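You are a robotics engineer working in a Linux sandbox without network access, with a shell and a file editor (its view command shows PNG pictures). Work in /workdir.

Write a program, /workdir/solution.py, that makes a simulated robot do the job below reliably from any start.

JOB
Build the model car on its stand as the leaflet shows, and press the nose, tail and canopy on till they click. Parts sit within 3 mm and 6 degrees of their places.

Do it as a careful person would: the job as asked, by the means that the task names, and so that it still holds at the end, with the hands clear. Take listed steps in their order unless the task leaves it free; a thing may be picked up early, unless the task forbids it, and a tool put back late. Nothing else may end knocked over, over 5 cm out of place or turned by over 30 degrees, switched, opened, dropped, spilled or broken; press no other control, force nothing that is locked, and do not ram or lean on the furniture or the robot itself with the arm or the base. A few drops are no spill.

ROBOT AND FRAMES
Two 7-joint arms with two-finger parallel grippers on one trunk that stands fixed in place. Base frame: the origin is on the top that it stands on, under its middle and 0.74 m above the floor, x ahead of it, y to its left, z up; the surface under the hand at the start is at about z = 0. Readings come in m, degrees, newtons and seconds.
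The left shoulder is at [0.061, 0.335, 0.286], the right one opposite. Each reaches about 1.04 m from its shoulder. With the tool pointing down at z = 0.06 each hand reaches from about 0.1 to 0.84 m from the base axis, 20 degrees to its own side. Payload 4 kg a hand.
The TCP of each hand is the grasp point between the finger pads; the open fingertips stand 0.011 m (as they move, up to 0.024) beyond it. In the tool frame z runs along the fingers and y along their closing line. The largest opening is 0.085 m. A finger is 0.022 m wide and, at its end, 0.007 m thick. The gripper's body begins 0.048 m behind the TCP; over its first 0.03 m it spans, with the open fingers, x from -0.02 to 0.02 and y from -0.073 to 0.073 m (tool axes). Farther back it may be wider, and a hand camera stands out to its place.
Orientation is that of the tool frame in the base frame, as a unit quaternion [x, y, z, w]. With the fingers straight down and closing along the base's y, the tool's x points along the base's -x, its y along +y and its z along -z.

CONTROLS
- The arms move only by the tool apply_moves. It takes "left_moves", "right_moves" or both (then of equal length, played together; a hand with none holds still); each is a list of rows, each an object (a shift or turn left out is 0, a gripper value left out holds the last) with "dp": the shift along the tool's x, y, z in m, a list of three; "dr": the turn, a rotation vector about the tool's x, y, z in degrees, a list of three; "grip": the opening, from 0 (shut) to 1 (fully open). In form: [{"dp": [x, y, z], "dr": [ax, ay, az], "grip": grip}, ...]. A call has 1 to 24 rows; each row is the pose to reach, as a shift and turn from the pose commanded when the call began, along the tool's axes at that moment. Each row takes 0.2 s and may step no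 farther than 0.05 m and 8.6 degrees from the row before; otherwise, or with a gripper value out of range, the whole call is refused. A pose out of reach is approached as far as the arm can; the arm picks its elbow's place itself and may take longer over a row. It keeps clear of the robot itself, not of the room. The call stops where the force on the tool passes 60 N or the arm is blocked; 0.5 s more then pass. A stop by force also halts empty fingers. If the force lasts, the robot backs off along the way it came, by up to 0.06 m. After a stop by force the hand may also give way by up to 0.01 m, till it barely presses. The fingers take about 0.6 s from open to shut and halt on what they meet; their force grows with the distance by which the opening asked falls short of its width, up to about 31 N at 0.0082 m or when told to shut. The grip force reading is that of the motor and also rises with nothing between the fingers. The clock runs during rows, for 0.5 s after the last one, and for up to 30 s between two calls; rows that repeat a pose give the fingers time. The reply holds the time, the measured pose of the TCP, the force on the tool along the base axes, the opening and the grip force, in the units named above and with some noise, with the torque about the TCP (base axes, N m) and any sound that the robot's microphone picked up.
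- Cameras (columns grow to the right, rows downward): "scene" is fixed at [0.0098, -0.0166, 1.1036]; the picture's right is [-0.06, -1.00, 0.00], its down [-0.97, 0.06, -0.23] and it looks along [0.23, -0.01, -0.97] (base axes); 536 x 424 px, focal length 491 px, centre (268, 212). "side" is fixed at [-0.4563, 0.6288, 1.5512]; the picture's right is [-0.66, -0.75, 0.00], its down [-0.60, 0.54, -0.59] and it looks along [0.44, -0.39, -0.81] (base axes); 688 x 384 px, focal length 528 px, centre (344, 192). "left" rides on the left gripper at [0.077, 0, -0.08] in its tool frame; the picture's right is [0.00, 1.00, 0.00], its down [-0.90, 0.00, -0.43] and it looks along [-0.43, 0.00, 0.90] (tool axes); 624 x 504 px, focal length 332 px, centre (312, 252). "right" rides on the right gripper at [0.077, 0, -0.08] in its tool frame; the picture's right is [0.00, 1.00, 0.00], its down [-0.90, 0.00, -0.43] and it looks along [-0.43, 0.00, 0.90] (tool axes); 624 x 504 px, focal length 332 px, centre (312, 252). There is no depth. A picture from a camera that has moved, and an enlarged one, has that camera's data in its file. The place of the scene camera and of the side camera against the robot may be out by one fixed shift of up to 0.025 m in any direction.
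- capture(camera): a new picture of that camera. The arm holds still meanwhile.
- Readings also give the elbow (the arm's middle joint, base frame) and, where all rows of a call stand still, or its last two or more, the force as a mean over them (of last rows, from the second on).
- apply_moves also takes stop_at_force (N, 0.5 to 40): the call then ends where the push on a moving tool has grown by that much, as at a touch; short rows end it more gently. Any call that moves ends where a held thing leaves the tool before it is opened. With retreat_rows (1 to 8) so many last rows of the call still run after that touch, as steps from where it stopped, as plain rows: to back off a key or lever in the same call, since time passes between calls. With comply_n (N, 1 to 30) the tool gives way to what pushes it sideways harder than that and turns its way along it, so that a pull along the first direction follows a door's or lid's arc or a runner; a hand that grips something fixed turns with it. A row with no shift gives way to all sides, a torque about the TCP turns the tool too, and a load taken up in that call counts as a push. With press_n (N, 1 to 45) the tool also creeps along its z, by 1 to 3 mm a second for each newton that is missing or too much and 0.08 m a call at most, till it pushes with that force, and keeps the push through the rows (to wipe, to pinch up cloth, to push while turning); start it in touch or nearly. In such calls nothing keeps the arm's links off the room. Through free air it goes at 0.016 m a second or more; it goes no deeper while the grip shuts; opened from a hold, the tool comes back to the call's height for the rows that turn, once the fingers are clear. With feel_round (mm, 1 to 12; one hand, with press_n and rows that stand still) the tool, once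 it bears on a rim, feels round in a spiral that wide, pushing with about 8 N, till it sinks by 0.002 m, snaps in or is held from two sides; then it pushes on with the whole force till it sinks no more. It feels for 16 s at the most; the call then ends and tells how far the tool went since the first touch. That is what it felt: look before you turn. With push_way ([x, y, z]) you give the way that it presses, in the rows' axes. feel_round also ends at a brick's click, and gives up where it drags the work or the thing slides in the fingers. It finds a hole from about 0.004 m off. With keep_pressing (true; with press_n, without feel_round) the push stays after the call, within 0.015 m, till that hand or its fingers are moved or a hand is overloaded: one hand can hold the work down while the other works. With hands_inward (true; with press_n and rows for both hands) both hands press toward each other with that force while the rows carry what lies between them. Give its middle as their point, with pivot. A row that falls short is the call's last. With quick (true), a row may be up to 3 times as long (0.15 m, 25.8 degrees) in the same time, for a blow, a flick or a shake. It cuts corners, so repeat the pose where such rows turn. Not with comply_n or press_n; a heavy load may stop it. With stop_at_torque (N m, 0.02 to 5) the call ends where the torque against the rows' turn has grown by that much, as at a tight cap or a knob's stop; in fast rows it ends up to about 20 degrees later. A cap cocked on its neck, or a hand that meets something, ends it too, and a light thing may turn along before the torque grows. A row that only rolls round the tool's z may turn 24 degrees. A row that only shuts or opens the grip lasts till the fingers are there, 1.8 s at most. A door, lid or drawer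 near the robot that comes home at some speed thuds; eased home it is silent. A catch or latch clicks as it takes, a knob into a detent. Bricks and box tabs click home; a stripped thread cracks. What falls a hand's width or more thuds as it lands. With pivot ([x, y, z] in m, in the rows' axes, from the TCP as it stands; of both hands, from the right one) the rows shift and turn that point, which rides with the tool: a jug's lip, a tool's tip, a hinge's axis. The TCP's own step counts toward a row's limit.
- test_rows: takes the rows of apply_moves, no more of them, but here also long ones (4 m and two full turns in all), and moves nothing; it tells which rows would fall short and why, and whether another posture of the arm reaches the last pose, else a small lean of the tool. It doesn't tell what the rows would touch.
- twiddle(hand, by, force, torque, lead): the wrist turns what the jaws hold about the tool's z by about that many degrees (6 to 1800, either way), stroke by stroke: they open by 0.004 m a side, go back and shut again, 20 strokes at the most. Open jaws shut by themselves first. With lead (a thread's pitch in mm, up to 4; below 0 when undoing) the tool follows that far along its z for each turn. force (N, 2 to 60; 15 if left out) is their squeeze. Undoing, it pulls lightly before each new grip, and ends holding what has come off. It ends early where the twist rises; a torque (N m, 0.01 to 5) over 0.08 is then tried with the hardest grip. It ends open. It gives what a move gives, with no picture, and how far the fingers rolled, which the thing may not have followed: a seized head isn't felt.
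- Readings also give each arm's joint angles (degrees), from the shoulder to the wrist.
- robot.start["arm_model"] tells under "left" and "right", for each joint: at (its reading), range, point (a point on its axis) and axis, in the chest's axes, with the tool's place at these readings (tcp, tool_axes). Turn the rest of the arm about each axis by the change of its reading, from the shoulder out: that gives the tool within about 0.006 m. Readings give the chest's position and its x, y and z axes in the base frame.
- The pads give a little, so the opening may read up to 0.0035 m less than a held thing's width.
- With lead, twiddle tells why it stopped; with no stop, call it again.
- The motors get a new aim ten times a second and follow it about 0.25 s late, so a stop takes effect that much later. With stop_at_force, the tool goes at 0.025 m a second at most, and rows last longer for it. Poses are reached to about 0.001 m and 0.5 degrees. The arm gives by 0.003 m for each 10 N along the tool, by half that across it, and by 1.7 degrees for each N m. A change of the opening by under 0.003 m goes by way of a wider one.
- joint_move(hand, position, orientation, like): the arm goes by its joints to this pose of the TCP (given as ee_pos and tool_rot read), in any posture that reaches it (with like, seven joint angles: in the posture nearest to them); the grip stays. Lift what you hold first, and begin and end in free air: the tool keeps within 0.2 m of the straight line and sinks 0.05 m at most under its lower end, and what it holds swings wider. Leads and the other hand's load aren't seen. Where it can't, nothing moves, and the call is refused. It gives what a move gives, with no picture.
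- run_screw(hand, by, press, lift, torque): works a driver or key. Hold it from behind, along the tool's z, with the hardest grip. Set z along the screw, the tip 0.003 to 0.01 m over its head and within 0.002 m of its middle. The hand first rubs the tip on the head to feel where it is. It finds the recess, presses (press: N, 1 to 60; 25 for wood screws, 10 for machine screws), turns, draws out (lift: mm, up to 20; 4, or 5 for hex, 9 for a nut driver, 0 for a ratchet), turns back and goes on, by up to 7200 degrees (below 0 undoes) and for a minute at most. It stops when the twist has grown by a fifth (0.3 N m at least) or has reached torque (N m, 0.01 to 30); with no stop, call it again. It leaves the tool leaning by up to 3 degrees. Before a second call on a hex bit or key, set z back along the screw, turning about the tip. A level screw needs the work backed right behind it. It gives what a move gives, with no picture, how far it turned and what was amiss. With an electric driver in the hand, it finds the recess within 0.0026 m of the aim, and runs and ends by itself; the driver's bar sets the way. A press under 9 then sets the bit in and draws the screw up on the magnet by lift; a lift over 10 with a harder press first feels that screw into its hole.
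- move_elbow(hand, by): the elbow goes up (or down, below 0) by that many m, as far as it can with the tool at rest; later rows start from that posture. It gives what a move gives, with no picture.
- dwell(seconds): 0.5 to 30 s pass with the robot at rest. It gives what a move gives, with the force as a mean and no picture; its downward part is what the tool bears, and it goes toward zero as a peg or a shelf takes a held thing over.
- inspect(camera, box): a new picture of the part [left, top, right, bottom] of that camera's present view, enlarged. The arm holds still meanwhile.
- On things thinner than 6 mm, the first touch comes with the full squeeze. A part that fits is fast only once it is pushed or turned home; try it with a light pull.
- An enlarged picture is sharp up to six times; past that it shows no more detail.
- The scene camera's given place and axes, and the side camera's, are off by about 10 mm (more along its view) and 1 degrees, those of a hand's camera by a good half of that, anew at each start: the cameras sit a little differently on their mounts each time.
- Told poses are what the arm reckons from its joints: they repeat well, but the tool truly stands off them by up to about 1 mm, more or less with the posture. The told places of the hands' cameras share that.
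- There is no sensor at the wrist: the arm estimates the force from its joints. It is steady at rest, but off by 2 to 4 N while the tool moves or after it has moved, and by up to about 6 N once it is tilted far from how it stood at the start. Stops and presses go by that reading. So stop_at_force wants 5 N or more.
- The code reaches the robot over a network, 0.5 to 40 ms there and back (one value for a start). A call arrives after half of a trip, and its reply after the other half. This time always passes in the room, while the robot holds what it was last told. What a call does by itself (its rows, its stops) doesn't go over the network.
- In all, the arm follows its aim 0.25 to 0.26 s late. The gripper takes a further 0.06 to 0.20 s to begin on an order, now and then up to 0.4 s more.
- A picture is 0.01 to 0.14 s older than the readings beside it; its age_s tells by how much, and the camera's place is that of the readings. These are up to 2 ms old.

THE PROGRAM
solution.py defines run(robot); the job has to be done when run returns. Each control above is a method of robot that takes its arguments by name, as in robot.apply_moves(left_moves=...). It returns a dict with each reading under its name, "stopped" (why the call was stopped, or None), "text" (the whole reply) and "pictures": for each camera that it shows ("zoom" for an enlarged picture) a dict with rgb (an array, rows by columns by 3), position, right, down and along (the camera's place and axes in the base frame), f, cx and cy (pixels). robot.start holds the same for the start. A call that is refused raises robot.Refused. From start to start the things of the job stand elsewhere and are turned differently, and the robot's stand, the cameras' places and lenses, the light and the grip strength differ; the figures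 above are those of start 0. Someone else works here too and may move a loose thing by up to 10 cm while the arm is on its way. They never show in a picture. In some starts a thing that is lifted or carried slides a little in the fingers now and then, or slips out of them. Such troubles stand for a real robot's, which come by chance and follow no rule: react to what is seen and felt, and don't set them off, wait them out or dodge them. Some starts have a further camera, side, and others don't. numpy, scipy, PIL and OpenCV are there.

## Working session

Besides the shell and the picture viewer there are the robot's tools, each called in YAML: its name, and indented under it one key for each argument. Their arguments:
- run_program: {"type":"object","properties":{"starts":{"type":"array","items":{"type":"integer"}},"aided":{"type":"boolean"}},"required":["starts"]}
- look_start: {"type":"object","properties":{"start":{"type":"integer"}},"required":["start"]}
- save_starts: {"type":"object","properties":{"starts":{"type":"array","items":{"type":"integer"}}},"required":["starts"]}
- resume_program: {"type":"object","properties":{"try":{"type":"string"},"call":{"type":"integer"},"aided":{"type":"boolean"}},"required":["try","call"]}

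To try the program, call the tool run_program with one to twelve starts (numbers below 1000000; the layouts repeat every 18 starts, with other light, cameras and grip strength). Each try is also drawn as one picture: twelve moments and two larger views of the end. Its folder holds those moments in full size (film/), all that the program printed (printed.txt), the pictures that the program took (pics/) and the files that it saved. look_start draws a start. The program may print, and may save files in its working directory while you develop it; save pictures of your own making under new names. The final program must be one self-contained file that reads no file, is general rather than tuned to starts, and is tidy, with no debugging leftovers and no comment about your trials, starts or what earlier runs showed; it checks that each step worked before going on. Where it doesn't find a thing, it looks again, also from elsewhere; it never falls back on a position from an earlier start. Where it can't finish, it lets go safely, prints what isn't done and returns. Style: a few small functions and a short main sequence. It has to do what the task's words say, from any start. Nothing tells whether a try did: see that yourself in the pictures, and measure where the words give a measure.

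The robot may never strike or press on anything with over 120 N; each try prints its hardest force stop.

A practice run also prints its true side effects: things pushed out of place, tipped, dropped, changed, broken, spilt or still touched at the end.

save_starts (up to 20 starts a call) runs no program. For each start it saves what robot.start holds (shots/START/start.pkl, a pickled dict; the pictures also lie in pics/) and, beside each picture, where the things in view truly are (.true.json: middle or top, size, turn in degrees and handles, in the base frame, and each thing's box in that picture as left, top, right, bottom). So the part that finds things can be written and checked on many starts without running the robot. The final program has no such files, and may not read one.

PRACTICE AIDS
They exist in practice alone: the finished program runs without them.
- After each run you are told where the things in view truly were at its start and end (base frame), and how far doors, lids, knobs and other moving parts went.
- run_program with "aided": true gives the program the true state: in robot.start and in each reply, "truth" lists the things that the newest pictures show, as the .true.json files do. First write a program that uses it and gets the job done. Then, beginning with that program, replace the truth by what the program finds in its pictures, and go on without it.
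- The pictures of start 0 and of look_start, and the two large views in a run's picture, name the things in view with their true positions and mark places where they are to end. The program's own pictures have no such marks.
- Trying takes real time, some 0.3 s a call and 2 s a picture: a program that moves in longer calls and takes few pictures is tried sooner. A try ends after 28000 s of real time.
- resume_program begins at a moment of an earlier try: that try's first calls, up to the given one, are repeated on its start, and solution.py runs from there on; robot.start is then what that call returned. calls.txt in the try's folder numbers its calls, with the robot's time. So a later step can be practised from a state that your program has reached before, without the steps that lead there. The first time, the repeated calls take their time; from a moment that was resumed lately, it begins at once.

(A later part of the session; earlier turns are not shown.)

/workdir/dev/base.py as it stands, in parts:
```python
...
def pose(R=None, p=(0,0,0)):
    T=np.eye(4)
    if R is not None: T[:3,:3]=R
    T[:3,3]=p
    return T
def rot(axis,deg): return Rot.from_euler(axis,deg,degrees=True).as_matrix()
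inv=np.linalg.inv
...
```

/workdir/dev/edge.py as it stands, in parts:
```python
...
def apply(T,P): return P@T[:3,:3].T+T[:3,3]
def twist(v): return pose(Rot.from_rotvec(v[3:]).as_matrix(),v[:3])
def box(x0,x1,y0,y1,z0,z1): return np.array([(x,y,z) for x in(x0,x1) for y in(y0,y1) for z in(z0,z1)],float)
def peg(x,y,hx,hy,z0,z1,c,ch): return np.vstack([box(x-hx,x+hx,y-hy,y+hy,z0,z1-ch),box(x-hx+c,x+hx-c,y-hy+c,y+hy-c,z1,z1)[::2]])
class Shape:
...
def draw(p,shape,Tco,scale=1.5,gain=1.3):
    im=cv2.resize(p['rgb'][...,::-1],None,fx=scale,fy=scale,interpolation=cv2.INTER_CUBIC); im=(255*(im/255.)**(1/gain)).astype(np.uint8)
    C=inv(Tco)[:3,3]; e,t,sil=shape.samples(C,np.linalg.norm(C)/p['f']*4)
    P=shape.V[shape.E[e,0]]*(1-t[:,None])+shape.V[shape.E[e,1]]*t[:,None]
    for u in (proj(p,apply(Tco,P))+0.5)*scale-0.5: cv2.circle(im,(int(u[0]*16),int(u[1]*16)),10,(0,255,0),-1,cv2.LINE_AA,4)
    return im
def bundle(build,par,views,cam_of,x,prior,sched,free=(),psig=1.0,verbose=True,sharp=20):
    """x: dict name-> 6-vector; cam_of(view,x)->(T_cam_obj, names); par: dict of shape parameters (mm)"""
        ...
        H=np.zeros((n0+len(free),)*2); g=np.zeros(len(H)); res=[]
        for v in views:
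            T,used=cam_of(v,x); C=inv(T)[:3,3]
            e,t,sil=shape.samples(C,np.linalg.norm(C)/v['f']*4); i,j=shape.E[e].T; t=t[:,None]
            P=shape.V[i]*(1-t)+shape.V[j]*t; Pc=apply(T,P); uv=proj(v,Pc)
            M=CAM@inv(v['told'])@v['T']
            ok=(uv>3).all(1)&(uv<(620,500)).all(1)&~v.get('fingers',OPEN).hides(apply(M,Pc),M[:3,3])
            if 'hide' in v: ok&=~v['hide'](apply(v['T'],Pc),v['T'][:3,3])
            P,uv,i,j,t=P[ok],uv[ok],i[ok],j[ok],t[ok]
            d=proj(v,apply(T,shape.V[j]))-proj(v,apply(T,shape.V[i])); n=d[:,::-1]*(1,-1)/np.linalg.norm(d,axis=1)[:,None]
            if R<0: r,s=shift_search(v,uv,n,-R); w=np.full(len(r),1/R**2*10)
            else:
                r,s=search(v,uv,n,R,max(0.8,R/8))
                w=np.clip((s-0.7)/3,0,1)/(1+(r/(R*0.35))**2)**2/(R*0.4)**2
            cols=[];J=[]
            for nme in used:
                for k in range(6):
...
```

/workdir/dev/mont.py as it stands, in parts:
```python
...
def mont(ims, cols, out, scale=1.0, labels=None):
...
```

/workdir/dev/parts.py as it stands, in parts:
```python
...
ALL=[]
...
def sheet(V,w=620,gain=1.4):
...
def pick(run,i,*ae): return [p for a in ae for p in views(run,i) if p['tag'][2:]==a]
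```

View /workdir/v/a.png

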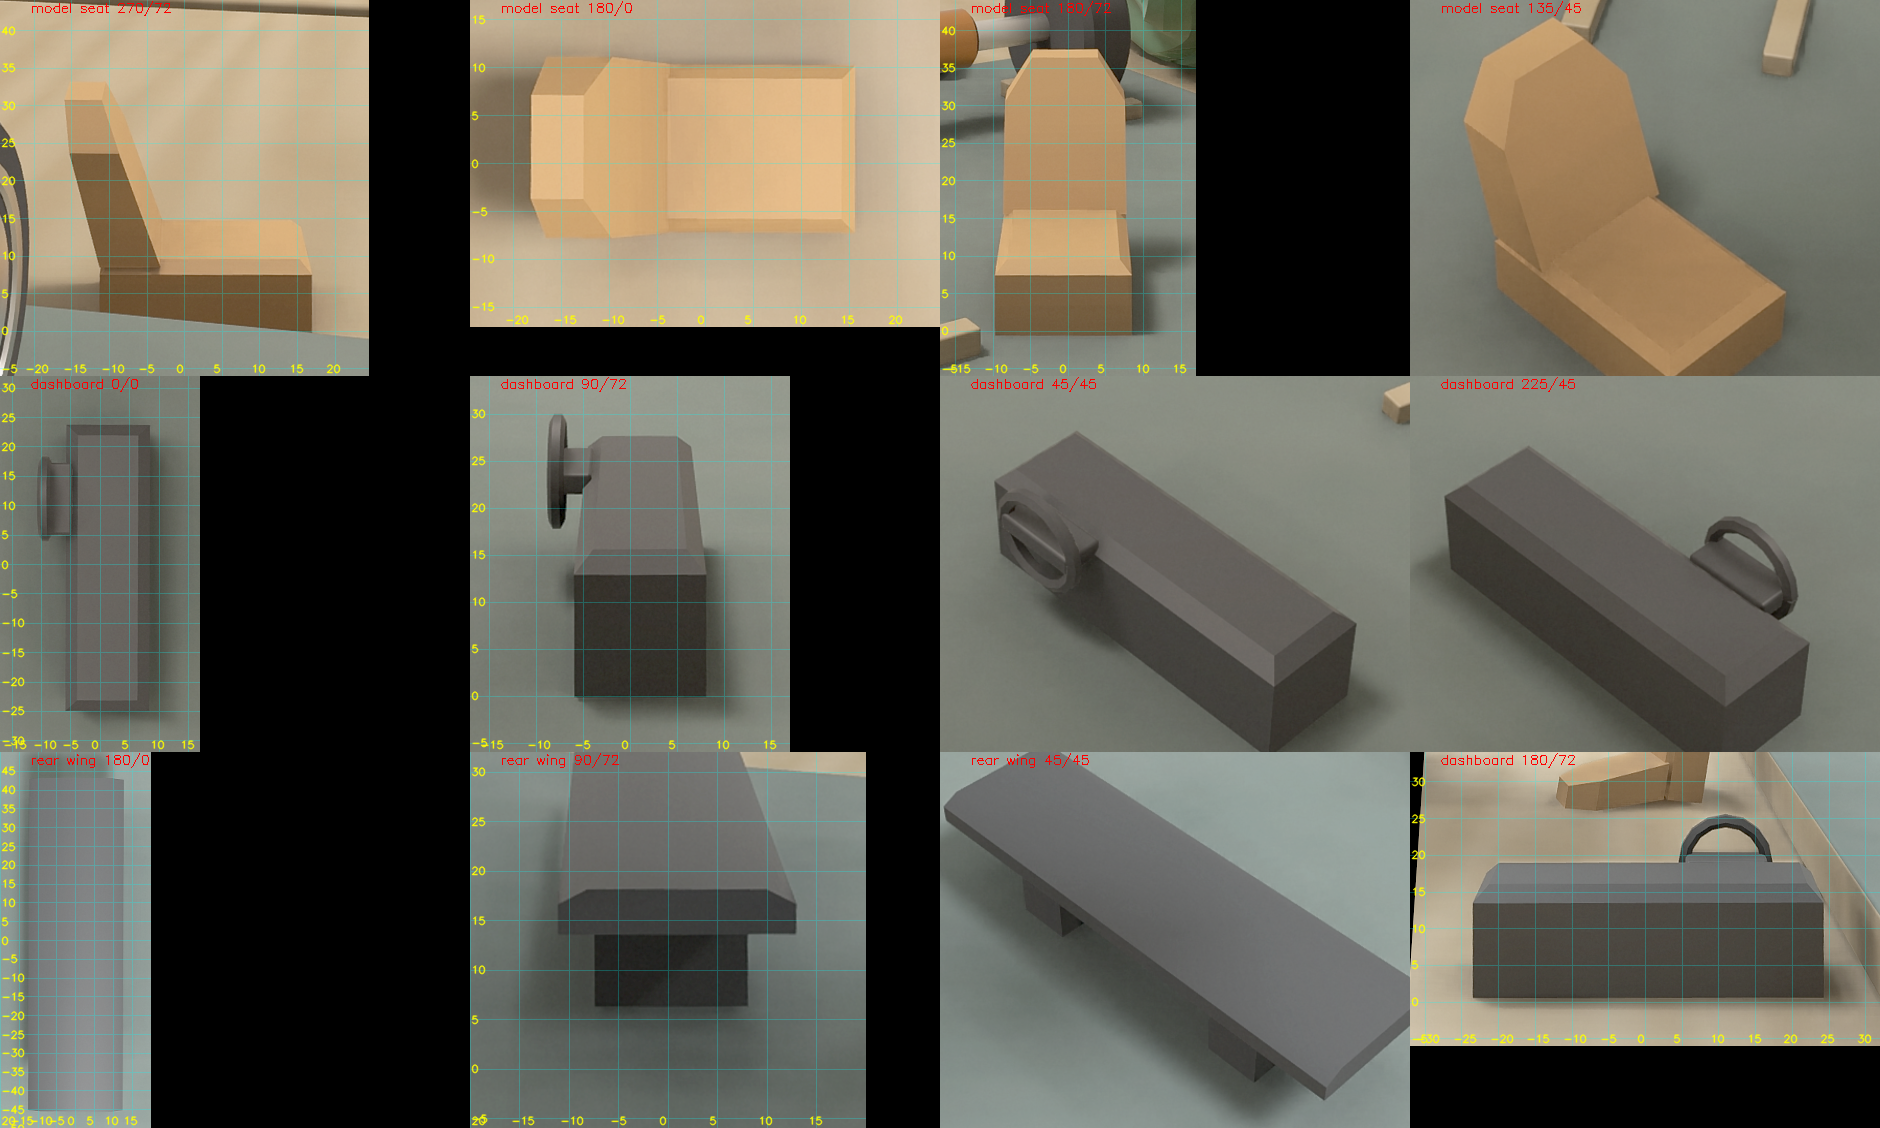

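```bash
cd /workdir/dev; export OMP_NUM_THREADS=1 OPENBLAS_NUM_THREADS=1; python3 -c "
from parts import *
V=pick(1,7,(0,0),(90,72))+pick(1,5,(180,72),(270,72))+pick(2,3,(90,0),(90,72),(135,45))+pick(2,6,(45,45))
mont(sheet(V,470,1.3),4,'../v/a.png')
V=pick(2,10,(180,0),(90,72),(0,72))+pick(1,10,(135,45))+pick(2,11,(0,0),(270,72),(45,45),(225,45))+pick(2,12,(270,0),(90,72),(0,72),(135,45))
mont(sheet(V,480,1.1),4,'../v/b.png')
"
```

```text
(no output)
```

View /workdir/v/a.png

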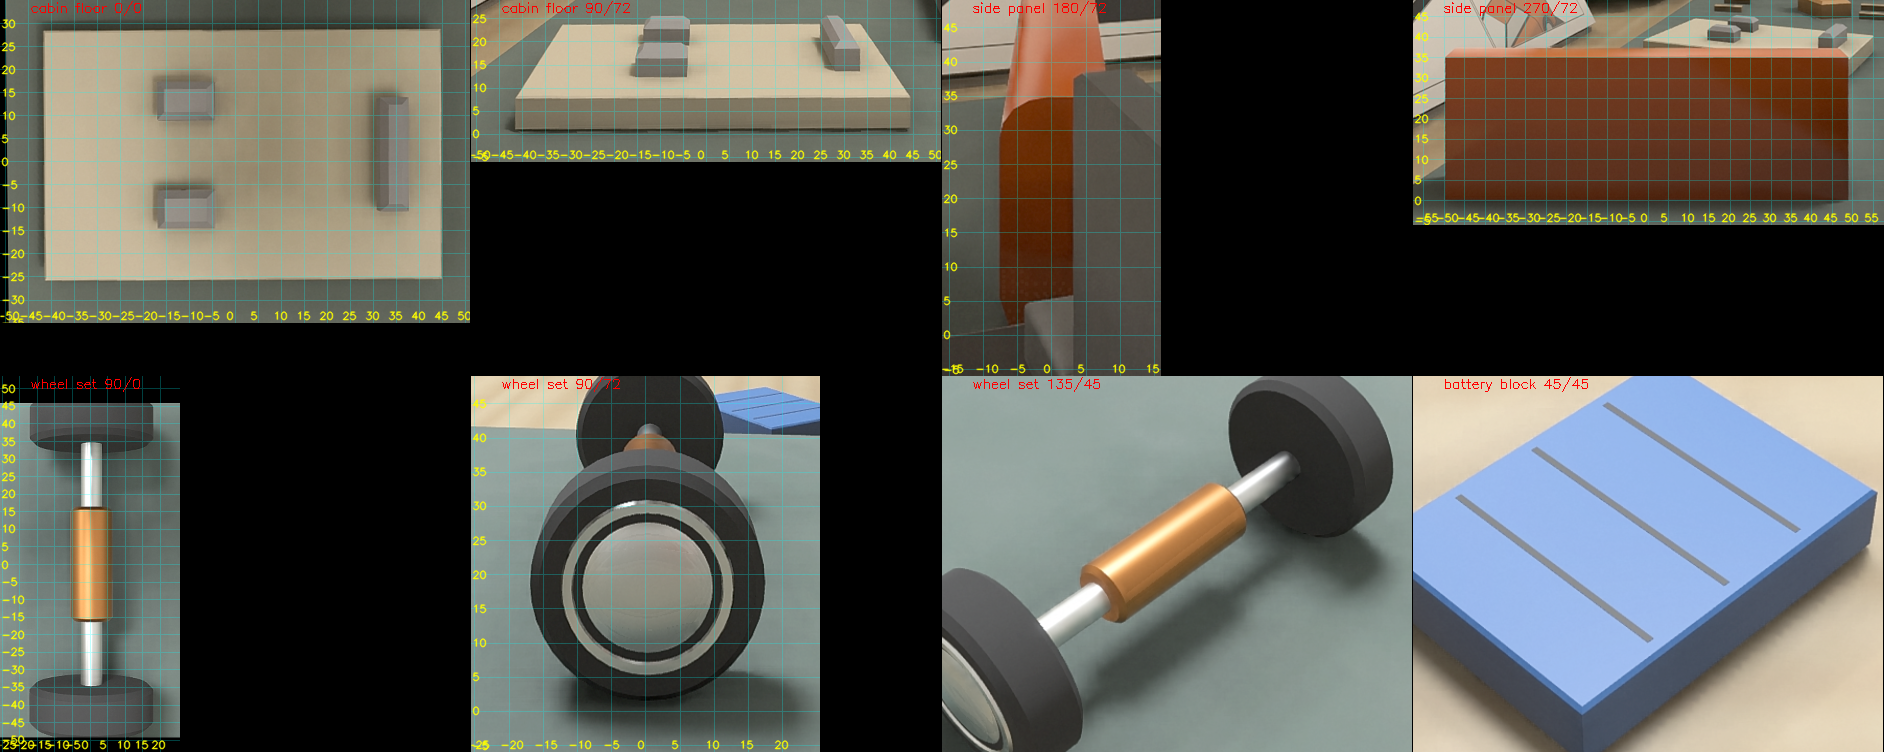

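View /workdir/v/b.png

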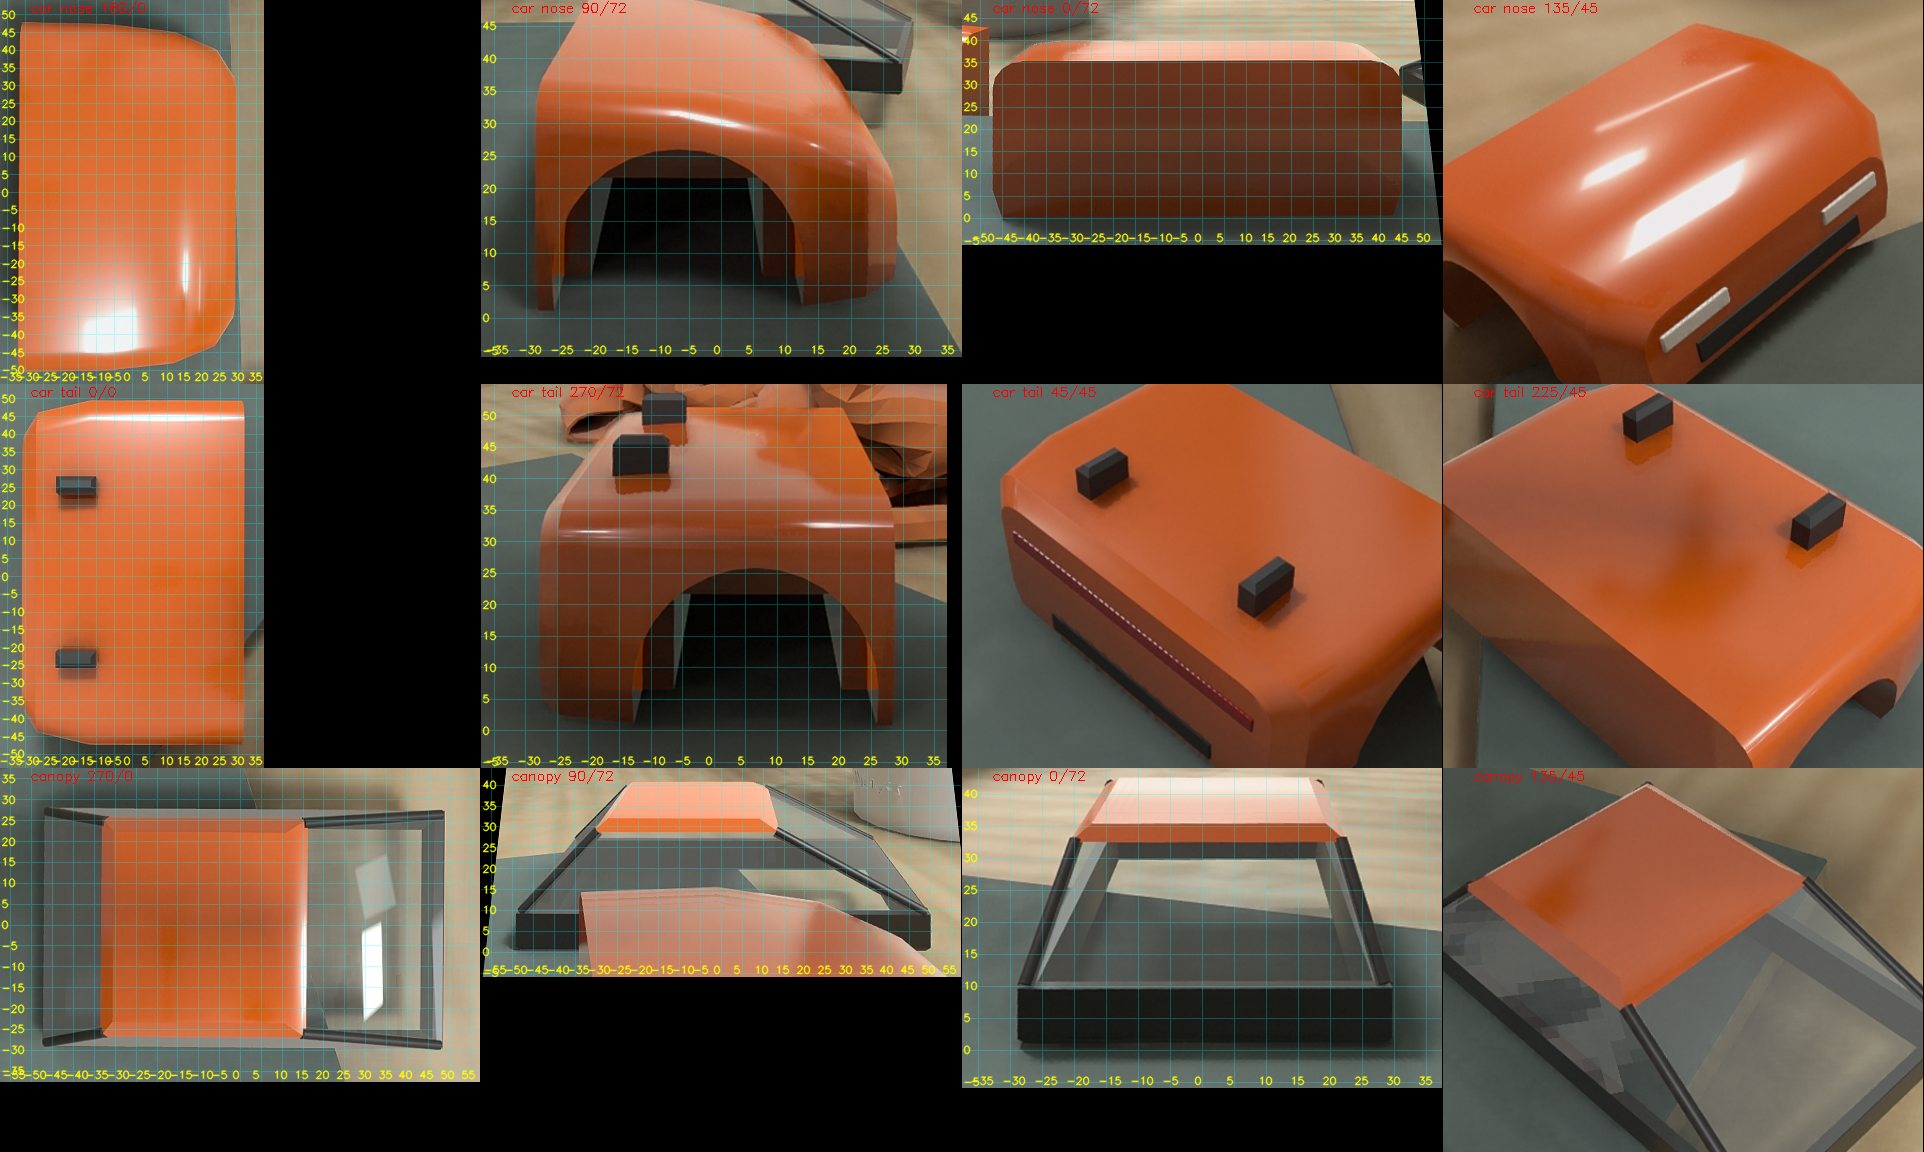

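```bash
cd /workdir/dev; export OMP_NUM_THREADS=1 OPENBLAS_NUM_THREADS=1; cat > fit_p.py <<'EOF'
from parts import *
def mirror(P): P=np.array(P,float); return np.vstack([P,P*(1,-1,1)])
def lathe(prof,n=24):
    a=np.arange(n)*2*np.pi/n
    return np.array([(r*np.cos(t),y,r*np.sin(t)) for y,r in prof for t in a])
def rod(a,b,r):
    a=np.array(a,float);b=np.array(b,float)
    ring=Rot.align_vectors([b-a],[[0,1,0]])[0].apply(lathe([(0,r)],8)); return np.vstack([ring+a,ring+b])
def section(x,W,Z0,H,k):
    return [(x,W-k['cb'],Z0),(x,W,Z0+k['ch']),(x,W,H-k['r0']),(x,W-k['a1'],H-k['b1']),(x,W-k['a2'],H-k['b2']),(x,W-k['a3'],H)]
SEC=dict(cb=2,ch=6,r0=6,a1=1,b1=3,a2=4,b2=0.8,a3=8)
def arch(cx,cz,r,Wf):
    a=np.radians(np.arange(0,181,15)); P=[(cx+r*np.cos(t),Wf(cx+r*np.cos(t))+0.15,cz+r*np.sin(t)) for t in a]
    return mirror(P+[(cx+s*r,Wf(cx+s*r)-1.85,-0.05) for s in(1,-1)])
M={}
def seat(hx,hy,z,c,ch,x0,x1,x2,x3,x4,x5,y0,y1,y2,z0,z1,z2):
    return [peg(0,0,hx,hy,0,z,c,ch),mirror([(x0,y0,z0),(x1,y0,z0),(x2,y1,z1),(x3,y1,z1),(x4,y2,z2),(x5,y2,z2)])]
M['model seat']=(seat,dict(hx=14,hy=9,z=9.5,c=1.5,ch=1.5,x0=-14,x1=-6,x2=-18,x3=-11.5,x4=-19,x5=-14,y0=9,y1=9,y2=5,z0=8.5,z1=23.5,z2=30),(2.5,0,-15),['z0'])
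def dash(hx,hy,z,c,ch,wx,wy,wz,wr,wt):
    return [peg(0,0,hx,hy,0,z,c,ch),lathe([(-wt,wr-0.4),(0,wr),(wt,wr-0.4)],12)[:,[1,0,2]]+(wx,wy,wz)]
M['dashboard']=(dash,dict(hx=7,hy=24,z=15,c=2,ch=2,wx=-10.3,wy=11.5,wz=13,wr=6.8,wt=0.7),(2,0,-10),['wt'])
def wing(hx,hy,z0,z1,z2,c,px,py,phx,phy):
    return [mirror([(s*a,hy,b) for s in(1,-1) for a,b in((hx,z0),(hx,z1),(hx-c,z2))])]+[box(px-phx,px+phx,s*py-phy,s*py+phy,0,z0) for s in(1,-1)]
M['rear wing']=(wing,dict(hx=12,hy=42,z0=13.5,z1=16.5,z2=18,c=3,px=0,py=22,phx=8,phy=5),(0,0,-9),[])
def floor(hx,hy,z,sx,sy,shx,shy,sz,dx,dhx,dhy,dz,c,ch):
    return [box(-hx,hx,-hy,hy,0,z),peg(dx,0,dhx,dhy,z,dz,c,ch)]+[peg(sx,s*sy,shx,shy,z,sz,c,ch) for s in(1,-1)]
M['cabin floor']=(floor,dict(hx=43,hy=27,z=7,sx=-12,sy=11.7,shx=6,shy=4,sz=14,dx=32,dhx=3,dhy=12,dz=15,c=1.6,ch=1.6),(0,0,-7.5),[])
def batt(hx,hy,z,c): return [np.vstack([peg(0,0,hx,hy,c,z,c,c),box(-hx+c,hx-c,-hy+c,hy-c,0,0)[::2]])]
M['battery block']=(batt,dict(hx=24,hy=18,z=10,c=0.6),(0,0,-5),[])
def wheel(R,y0,y1,c,cr,ra,rs,ys,cs,rh,yh):
    return [lathe([(s*y0,R-cr),(s*(y0+c),R),(s*(y1-c),R),(s*y1,R-cr)],32) for s in(1,-1)]+[lathe([(-y0,ra),(y0,ra)]),lathe([(-ys,rs-cs),(cs-ys,rs),(ys-cs,rs),(ys,rs-cs)])]+[lathe([(s*y1,rh),(s*yh,rh)]) for s in(1,-1)]
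M['wheel set']=(wheel,dict(R=17.5,y0=34,y1=45,c=1.5,cr=1.5,ra=3,rs=5.4,ys=16,cs=0.8,rh=12.5,yh=45.5),(0,0,0),[])
def panel(hx,W,H,dx,dz,dhx,dhz,**k):
    return [np.array([p for x in(-hx,hx) for p in section(x,W,0,H,k)+[(x,-8,0),(x,-8,H)]]),box(dx-dhx,dx+dhx,W-1,W+0.4,dz-dhz,dz+dhz)]
M['side panel']=(panel,dict(hx=49.5,W=7.8,H=35,dx=0,dz=24,dhx=6,dhz=0.9,**SEC),(0,0,-17.5),[])
def nose(x1,x2,x3,x4,W0,W1,W2,W3,W4,H0,H1,H2,H3,H4,Z3,Z4,ax,az,ar,**k):
    st=[(0,W0,0,H0),(x1,W1,0,H1),(x2,W2,0,H2),(x3,W3,Z3,H3),(x4,W4,Z4,H4)]
    return [mirror([p for s in st for p in section(*s,k)]),arch(ax,az,ar,lambda x:np.interp(x,[s[0] for s in st],[s[1] for s in st]))]
M['car nose']=(nose,dict(x1=22,x2=40,x3=52,x4=57.5,W0=46,W1=46,W2=45,W3=41,W4=32,H0=35,H1=34,H2=31,H3=24,H4=19,Z3=0.3,Z4=2,ax=22,az=6.5,ar=19.4,**SEC),(-29,0,-17.5),[])
def tail(px,py,phx,phy,pz,c,**k):
    return [p*(-1,1,1) for p in nose(**k)]+[peg(px,s*py,phx,phy,34,pz,c,c) for s in(1,-1)]
M['car tail']=(tail,dict(x1=22,x2=40,x3=53,x4=57.5,W0=46,W1=46.02,W2=46,W3=43,W4=38,H0=35,H1=35.02,H2=35,H3=34.8,H4=31,Z3=0.3,Z4=2,ax=22,az=6.5,ar=19.4,px=-42,py=22,phx=5,phy=2.5,pz=41.5,c=1.3,**SEC),(29,0,-20.7),['x1','W1','H1'])
def canopy(hx,hy,z0,z1,c0,r0,r1,ry,rz0,rz1,rc,rch,ax,ay,az,b0,b1,by,bz,pr):
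    return [np.vstack([box(-hx,hx,-hy,hy,z0,z1),box(c0-hx,hx-c0,c0-hy,hy-c0,0,0)[::2]]),peg((r0+r1)/2,0,(r1-r0)/2,ry,rz0,rz1,rc,rch)]+[rod((s*ax,t*ay,az),(b,t*by,bz),pr) for s,b in((1,b1),(-1,b0)) for t in(1,-1)]
M['canopy']=(canopy,dict(hx=49.4,hy=29.4,z0=1.5,z1=9.5,c0=1.5,r0=-31,r1=15,ry=24,rz0=27.5,rz1=30,rc=2,rch=2,ax=48.5,ay=28.3,az=9.7,b0=-30,b1=14,by=23,bz=28,pr=1),(0,0,-15),[])
def go(name,skip=()):
    f,par,off,fixed=M[name]; x={}; V=[]
    for p in ALL:
        t=p['thing']
        if t['name']==name and (t['tilt']==0 or name=='wheel set' and t['tilt']==20) and p['obj'][1:] not in skip:
            V.append(p); x[p['id']]=np.zeros(6); x[p['obj']+(p['cam'],)]=np.zeros(6)
    def cam_of(v,x):
        o=v['obj']+(v['cam'],)
        return inv(v['T'])@v['O']@twist(x[o])@twist(x[v['id']])@pose(v.get('flip'))@pose(None,np.array(off)/1000),(o,v['id'])
    pr=lambda s:(lambda n:[0.002]*3+[0.001,0.001,0.01] if n[0]=='o' else [s]*3+[s*2]*3)
    sharp=50 if name in('car nose','car tail','side panel','canopy') else 24
    if name=='side panel':
        for o in {v['obj'] for v in V}:
            W=[v for v in V if v['obj']==o]; sc=[]
            for fl in(None,rot('z',180)):
                for v in W: v['flip']=fl
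                sc.append(np.mean(bundle(f,dict(par),W,cam_of,dict(x),pr(3e-4),[-20,10,8,6,6],verbose=False,sharp=sharp)))
            print(o,sc)
            for v in W: v['flip']=None if sc[0]<sc[1] else rot('z',180)
    bundle(f,par,V,cam_of,x,pr(3e-4),[-30,14,12,10],verbose=False,sharp=sharp)
    print(name); bundle(f,par,V,cam_of,x,pr(3e-4),[14,12,10,10,8,8,6,6,5,5,4,4,3,3,3],[k for k in par if k not in fixed],sharp=sharp)
    S=Shape(f(**par),sharp); W=[v for v in V if v['tag'][3]==45]
    return [draw(v,S,cam_of(v,x)[0],1.0)[::-1,::-1][60:-60,75:-75] for v in (W[0],W[-1])]
if __name__=='__main__':
    ims=[]
    for n in sys.argv[2:]: ims+=go(n)
    mont(ims,4,sys.argv[1])
EOF
python3 fit_p.py ../v/a.png 'model seat' dashboard 'rear wing' 'cabin floor' 'battery block' 'wheel set' > /tmp/a.txt & python3 fit_p.py ../v/b.png 'side panel' 'car nose' 'car tail' canopy; wait; cat /tmp/a.txt
```

```text
('o', '004_start2', 2) [np.float64(0.9198710153744157), np.float64(0.5195739253291062)]
('o', '004_start2', 5) [np.float64(0.7745136017911136), np.float64(0.35647782124578953)]
('o', '004_start1', 2) [np.float64(0.9930256842635572), np.float64(0.5749130500480533)]
('o', '004_start1', 5) [np.float64(0.9208732019695971), np.float64(0.5090307580928007)]
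side panel
res [0.13 0.09 0.11 0.1  0.12 0.11 0.09 0.09 0.08 0.18 0.08 0.09 0.11 0.11
 0.12 0.16 0.12 0.07 0.08 0.08 0.13 0.08 0.11 0.05 0.07 0.1  0.11 0.14]
{'hx': 49.51, 'W': 8.13, 'H': 35.07, 'dx': -0.05, 'dz': 24.47, 'dhx': 5.94, 'dhz': 0.95, 'cb': 1.95, 'ch': 6.05, 'r0': 5.77, 'a1': 0.86, 'b1': 3.18, 'a2': 3.29, 'b2': 0.68, 'a3': 7.07}
car nose
res [0.12 0.15 0.1  0.1  0.11 0.16]
{'x1': 21.95, 'x2': 40.01, 'x3': 52.12, 'x4': 57.99, 'W0': 46.05, 'W1': 45.93, 'W2': 44.97, 'W3': 41.55, 'W4': 35.08, 'H0': 35.02, 'H1': 33.73, 'H2': 29.63, 'H3': 23.99, 'H4': 17.23, 'Z3': 0.07, 'Z4': 0.15, 'ax': 22.0, 'az': 6.45, 'ar': 19.53, 'cb': 2.02, 'ch': 5.84, 'r0': 5.74, 'a1': 1.11, 'b1': 2.59, 'a2': 3.64, 'b2': 0.68, 'a3': 6.89}
car tail
res [0.16 0.1  0.16 0.13 0.17 0.28]
{'x2': 39.91, 'x3': 54.22, 'x4': 58.15, 'W0': 46.09, 'W2': 46.06, 'W3': 43.13, 'W4': 38.09, 'H0': 35.26, 'H2': 35.36, 'H3': 34.21, 'H4': 31.15, 'Z3': 0.38, 'Z4': 0.51, 'ax': 22.1, 'az': 6.67, 'ar': 19.51, 'px': -43.09, 'py': 22.04, 'phx': 5.01, 'phy': 2.0, 'pz': 41.72, 'c': 1.24, 'cb': 1.88, 'ch': 6.1, 'r0': 5.76, 'a1': 1.46, 'b1': 2.3, 'a2': 3.72, 'b2': 0.63, 'a3': 7.32}
canopy
res [0.16 0.18 0.18 0.25 0.23]
{'hx': 49.43, 'hy': 29.42, 'z0': 1.17, 'z1': 9.47, 'c0': 2.02, 'r0': -32.09, 'r1': 14.08, 'ry': 24.55, 'rz0': 27.51, 'rz1': 29.81, 'rc': 3.01, 'rch': 2.29, 'ax': 48.46, 'ay': 28.42, 'az': 9.36, 'b0': -30.91, 'b1': 13.03, 'by': 23.52, 'bz': 27.48, 'pr': 1.23}
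model seat
res [0.11 0.1  0.12 0.12 0.11 0.09 0.09 0.08 0.09 0.1  0.08 0.11 0.16 0.1
 0.08 0.11 0.1  0.1  0.07]
{'hx': 14.05, 'hy': 9.05, 'z': 9.5, 'c': 1.53, 'ch': 1.52, 'x0': -13.9, 'x1': -5.82, 'x2': -18.03, 'x3': -11.46, 'x4': -19.04, 'x5': -13.97, 'y0': 9.06, 'y1': 9.04, 'y2': 5.03, 'z1': 24.0, 'z2': 30.04}
dashboard
res [0.15 0.12 0.13 0.14 0.12 0.14 0.12 0.12 0.07 0.09 0.13 0.11 0.15]
{'hx': 7.02, 'hy': 24.03, 'z': 15.02, 'c': 2.0, 'ch': 2.04, 'wx': -10.77, 'wy': 11.68, 'wz': 13.04, 'wr': 6.99}/workdir/dev/edge.py:75: RuntimeWarning: Mean of empty slice.
  sc=np.maximum(a[Y,X]*(nn[:,0]**2-nn[:,1]**2)+b[Y,X]*2*nn[:,0]*nn[:,1],0).mean(1)
numpy/_core/_methods.py:136: RuntimeWarning: invalid value encountered in divide
  ret = um.true_divide(
Traceback (most recent call last):
  File "/workdir/dev/fit_p.py", line 71, in <module>
    for n in sys.argv[2:]: ims+=go(n)
                                ~~^^^
  File "/workdir/dev/fit_p.py", line 65, in go
    bundle(f,par,V,cam_of,x,pr(3e-4),[-30,14,12,10],verbose=False,sharp=sharp)
    ~~~~~~^^^^^^^^^^^^^^^^^^^^^^^^^^^^^^^^^^^^^^^^^^^^^^^^^^^^^^^^^^^^^^^^^^^^
  File "/workdir/dev/edge.py", line 100, in bundle
    r,s=search(v,uv,n,R,max(0.8,R/8))
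        ~~~~~~^^^^^^^^^^^^^^^^^^^^^^^
  File "/workdir/dev/edge.py", line 61, in search
    prof=prof+cv2.remap(p['bl'],Q[...,0],Q[...,1],cv2.INTER_CUBIC,borderMode=cv2.BORDER_REPLICATE)/3
              ~~~~~~~~~^^^^^^^^^^^^^^^^^^^^^^^^^^^^^^^^^^^^^^^^^^^^^^^^^^^^^^^^^^^^^^^^^^^^^^^^^^^
cv2.error: OpenCV(4.12.0) /io/opencv/modules/imgproc/src/imgwarp.cpp:1703: error: (-215:Assertion failed) !_map1.empty() in function 'remap'
```

View /workdir/v/b.png

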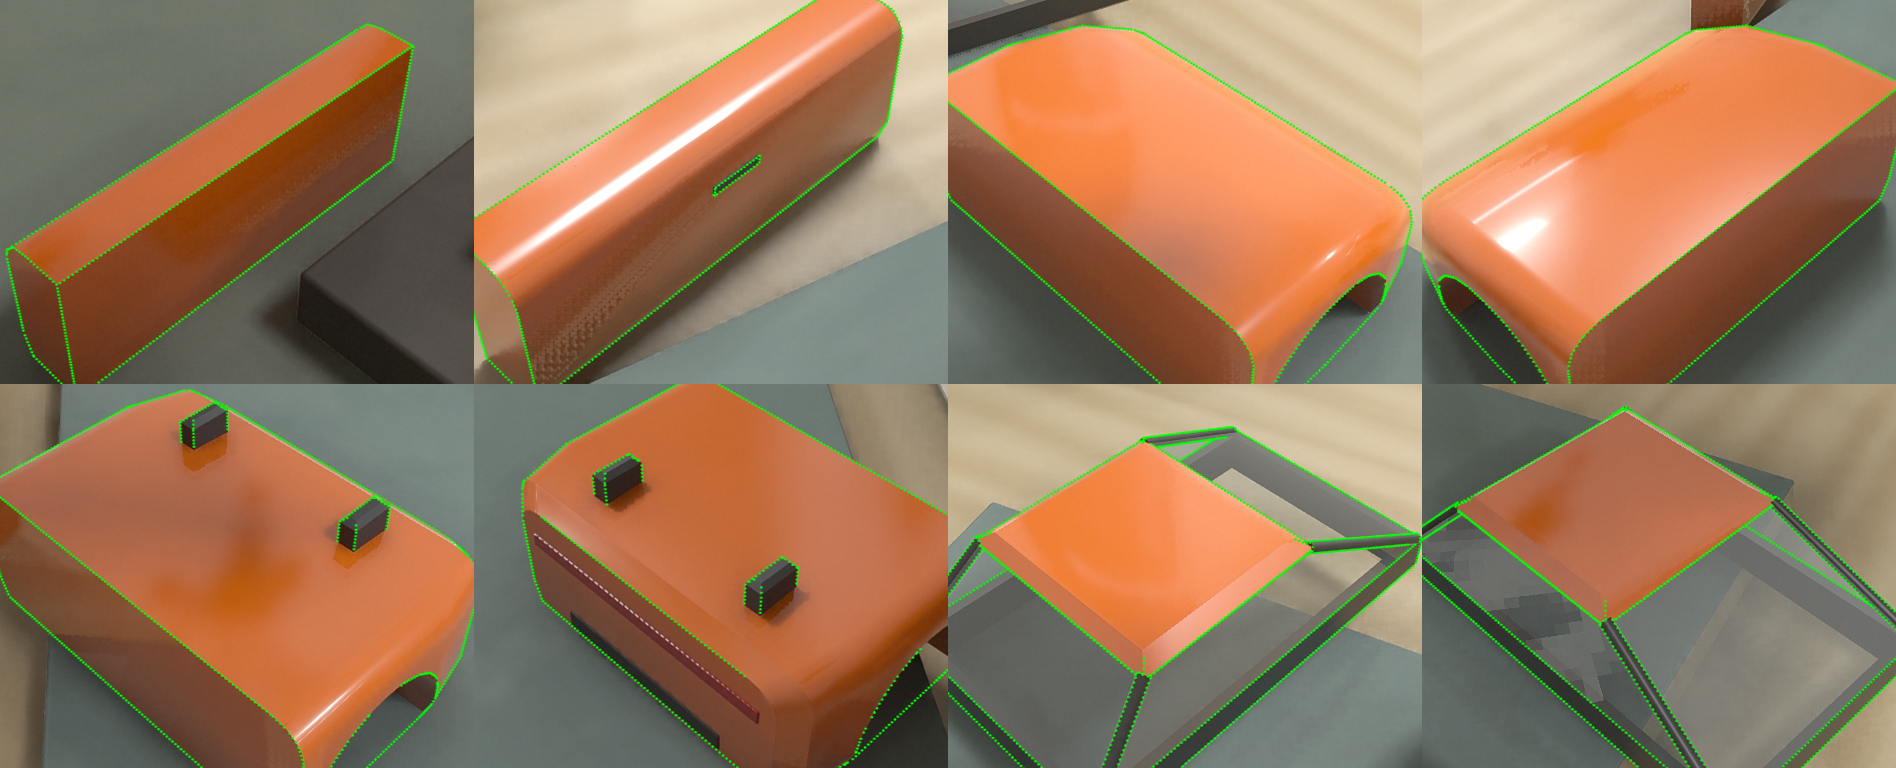

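```bash
cd /workdir/dev; export OMP_NUM_THREADS=1 OPENBLAS_NUM_THREADS=1; sed -i 's/^            P,uv,i,j,t=P\[ok\]/            if ok.sum()<10: continue\n&/' edge.py; python3 fit_p.py ../v/a.png 'rear wing' 'cabin floor' 'battery block' 'wheel set' 2>&1 | tail -20
```

```text
rear wing
res [0.08 0.15 0.12 0.08 0.08 0.06 0.08 0.07 0.09 0.13 0.1 ]
{'hx': 12.06, 'hy': 42.09, 'z0': 13.46, 'z1': 16.45, 'z2': 18.03, 'c': 1.33, 'px': -0.01, 'py': 22.04, 'phx': 8.56, 'phy': 4.83}
cabin floor
res [0.12 0.15 0.13 0.2  0.17 0.12 0.17 0.14 0.15 0.23]
{'hx': 43.08, 'hy': 27.09, 'z': 6.68, 'sx': -12.06, 'sy': 11.51, 'shx': 6.03, 'shy': 4.02, 'sz': 13.06, 'dx': 32.01, 'dhx': 3.01, 'dhy': 12.03, 'dz': 14.06, 'c': 1.58, 'ch': 1.67}
battery block
res [0.14 0.08 0.06 0.08 0.06]
{'hx': 24.03, 'hy': 17.99, 'z': 8.73, 'c': 0.0}
wheel set
res [0.13 0.16 0.25 0.16 0.21 0.15 0.13 0.11 0.13 0.15 0.12 0.14 0.17]
{'R': 17.51, 'y0': 33.98, 'y1': 45.51, 'c': 1.5, 'cr': 1.51, 'ra': 3.02, 'rs': 5.94, 'ys': 15.99, 'cs': 0.95, 'rh': 12.57, 'yh': 45.48}
```

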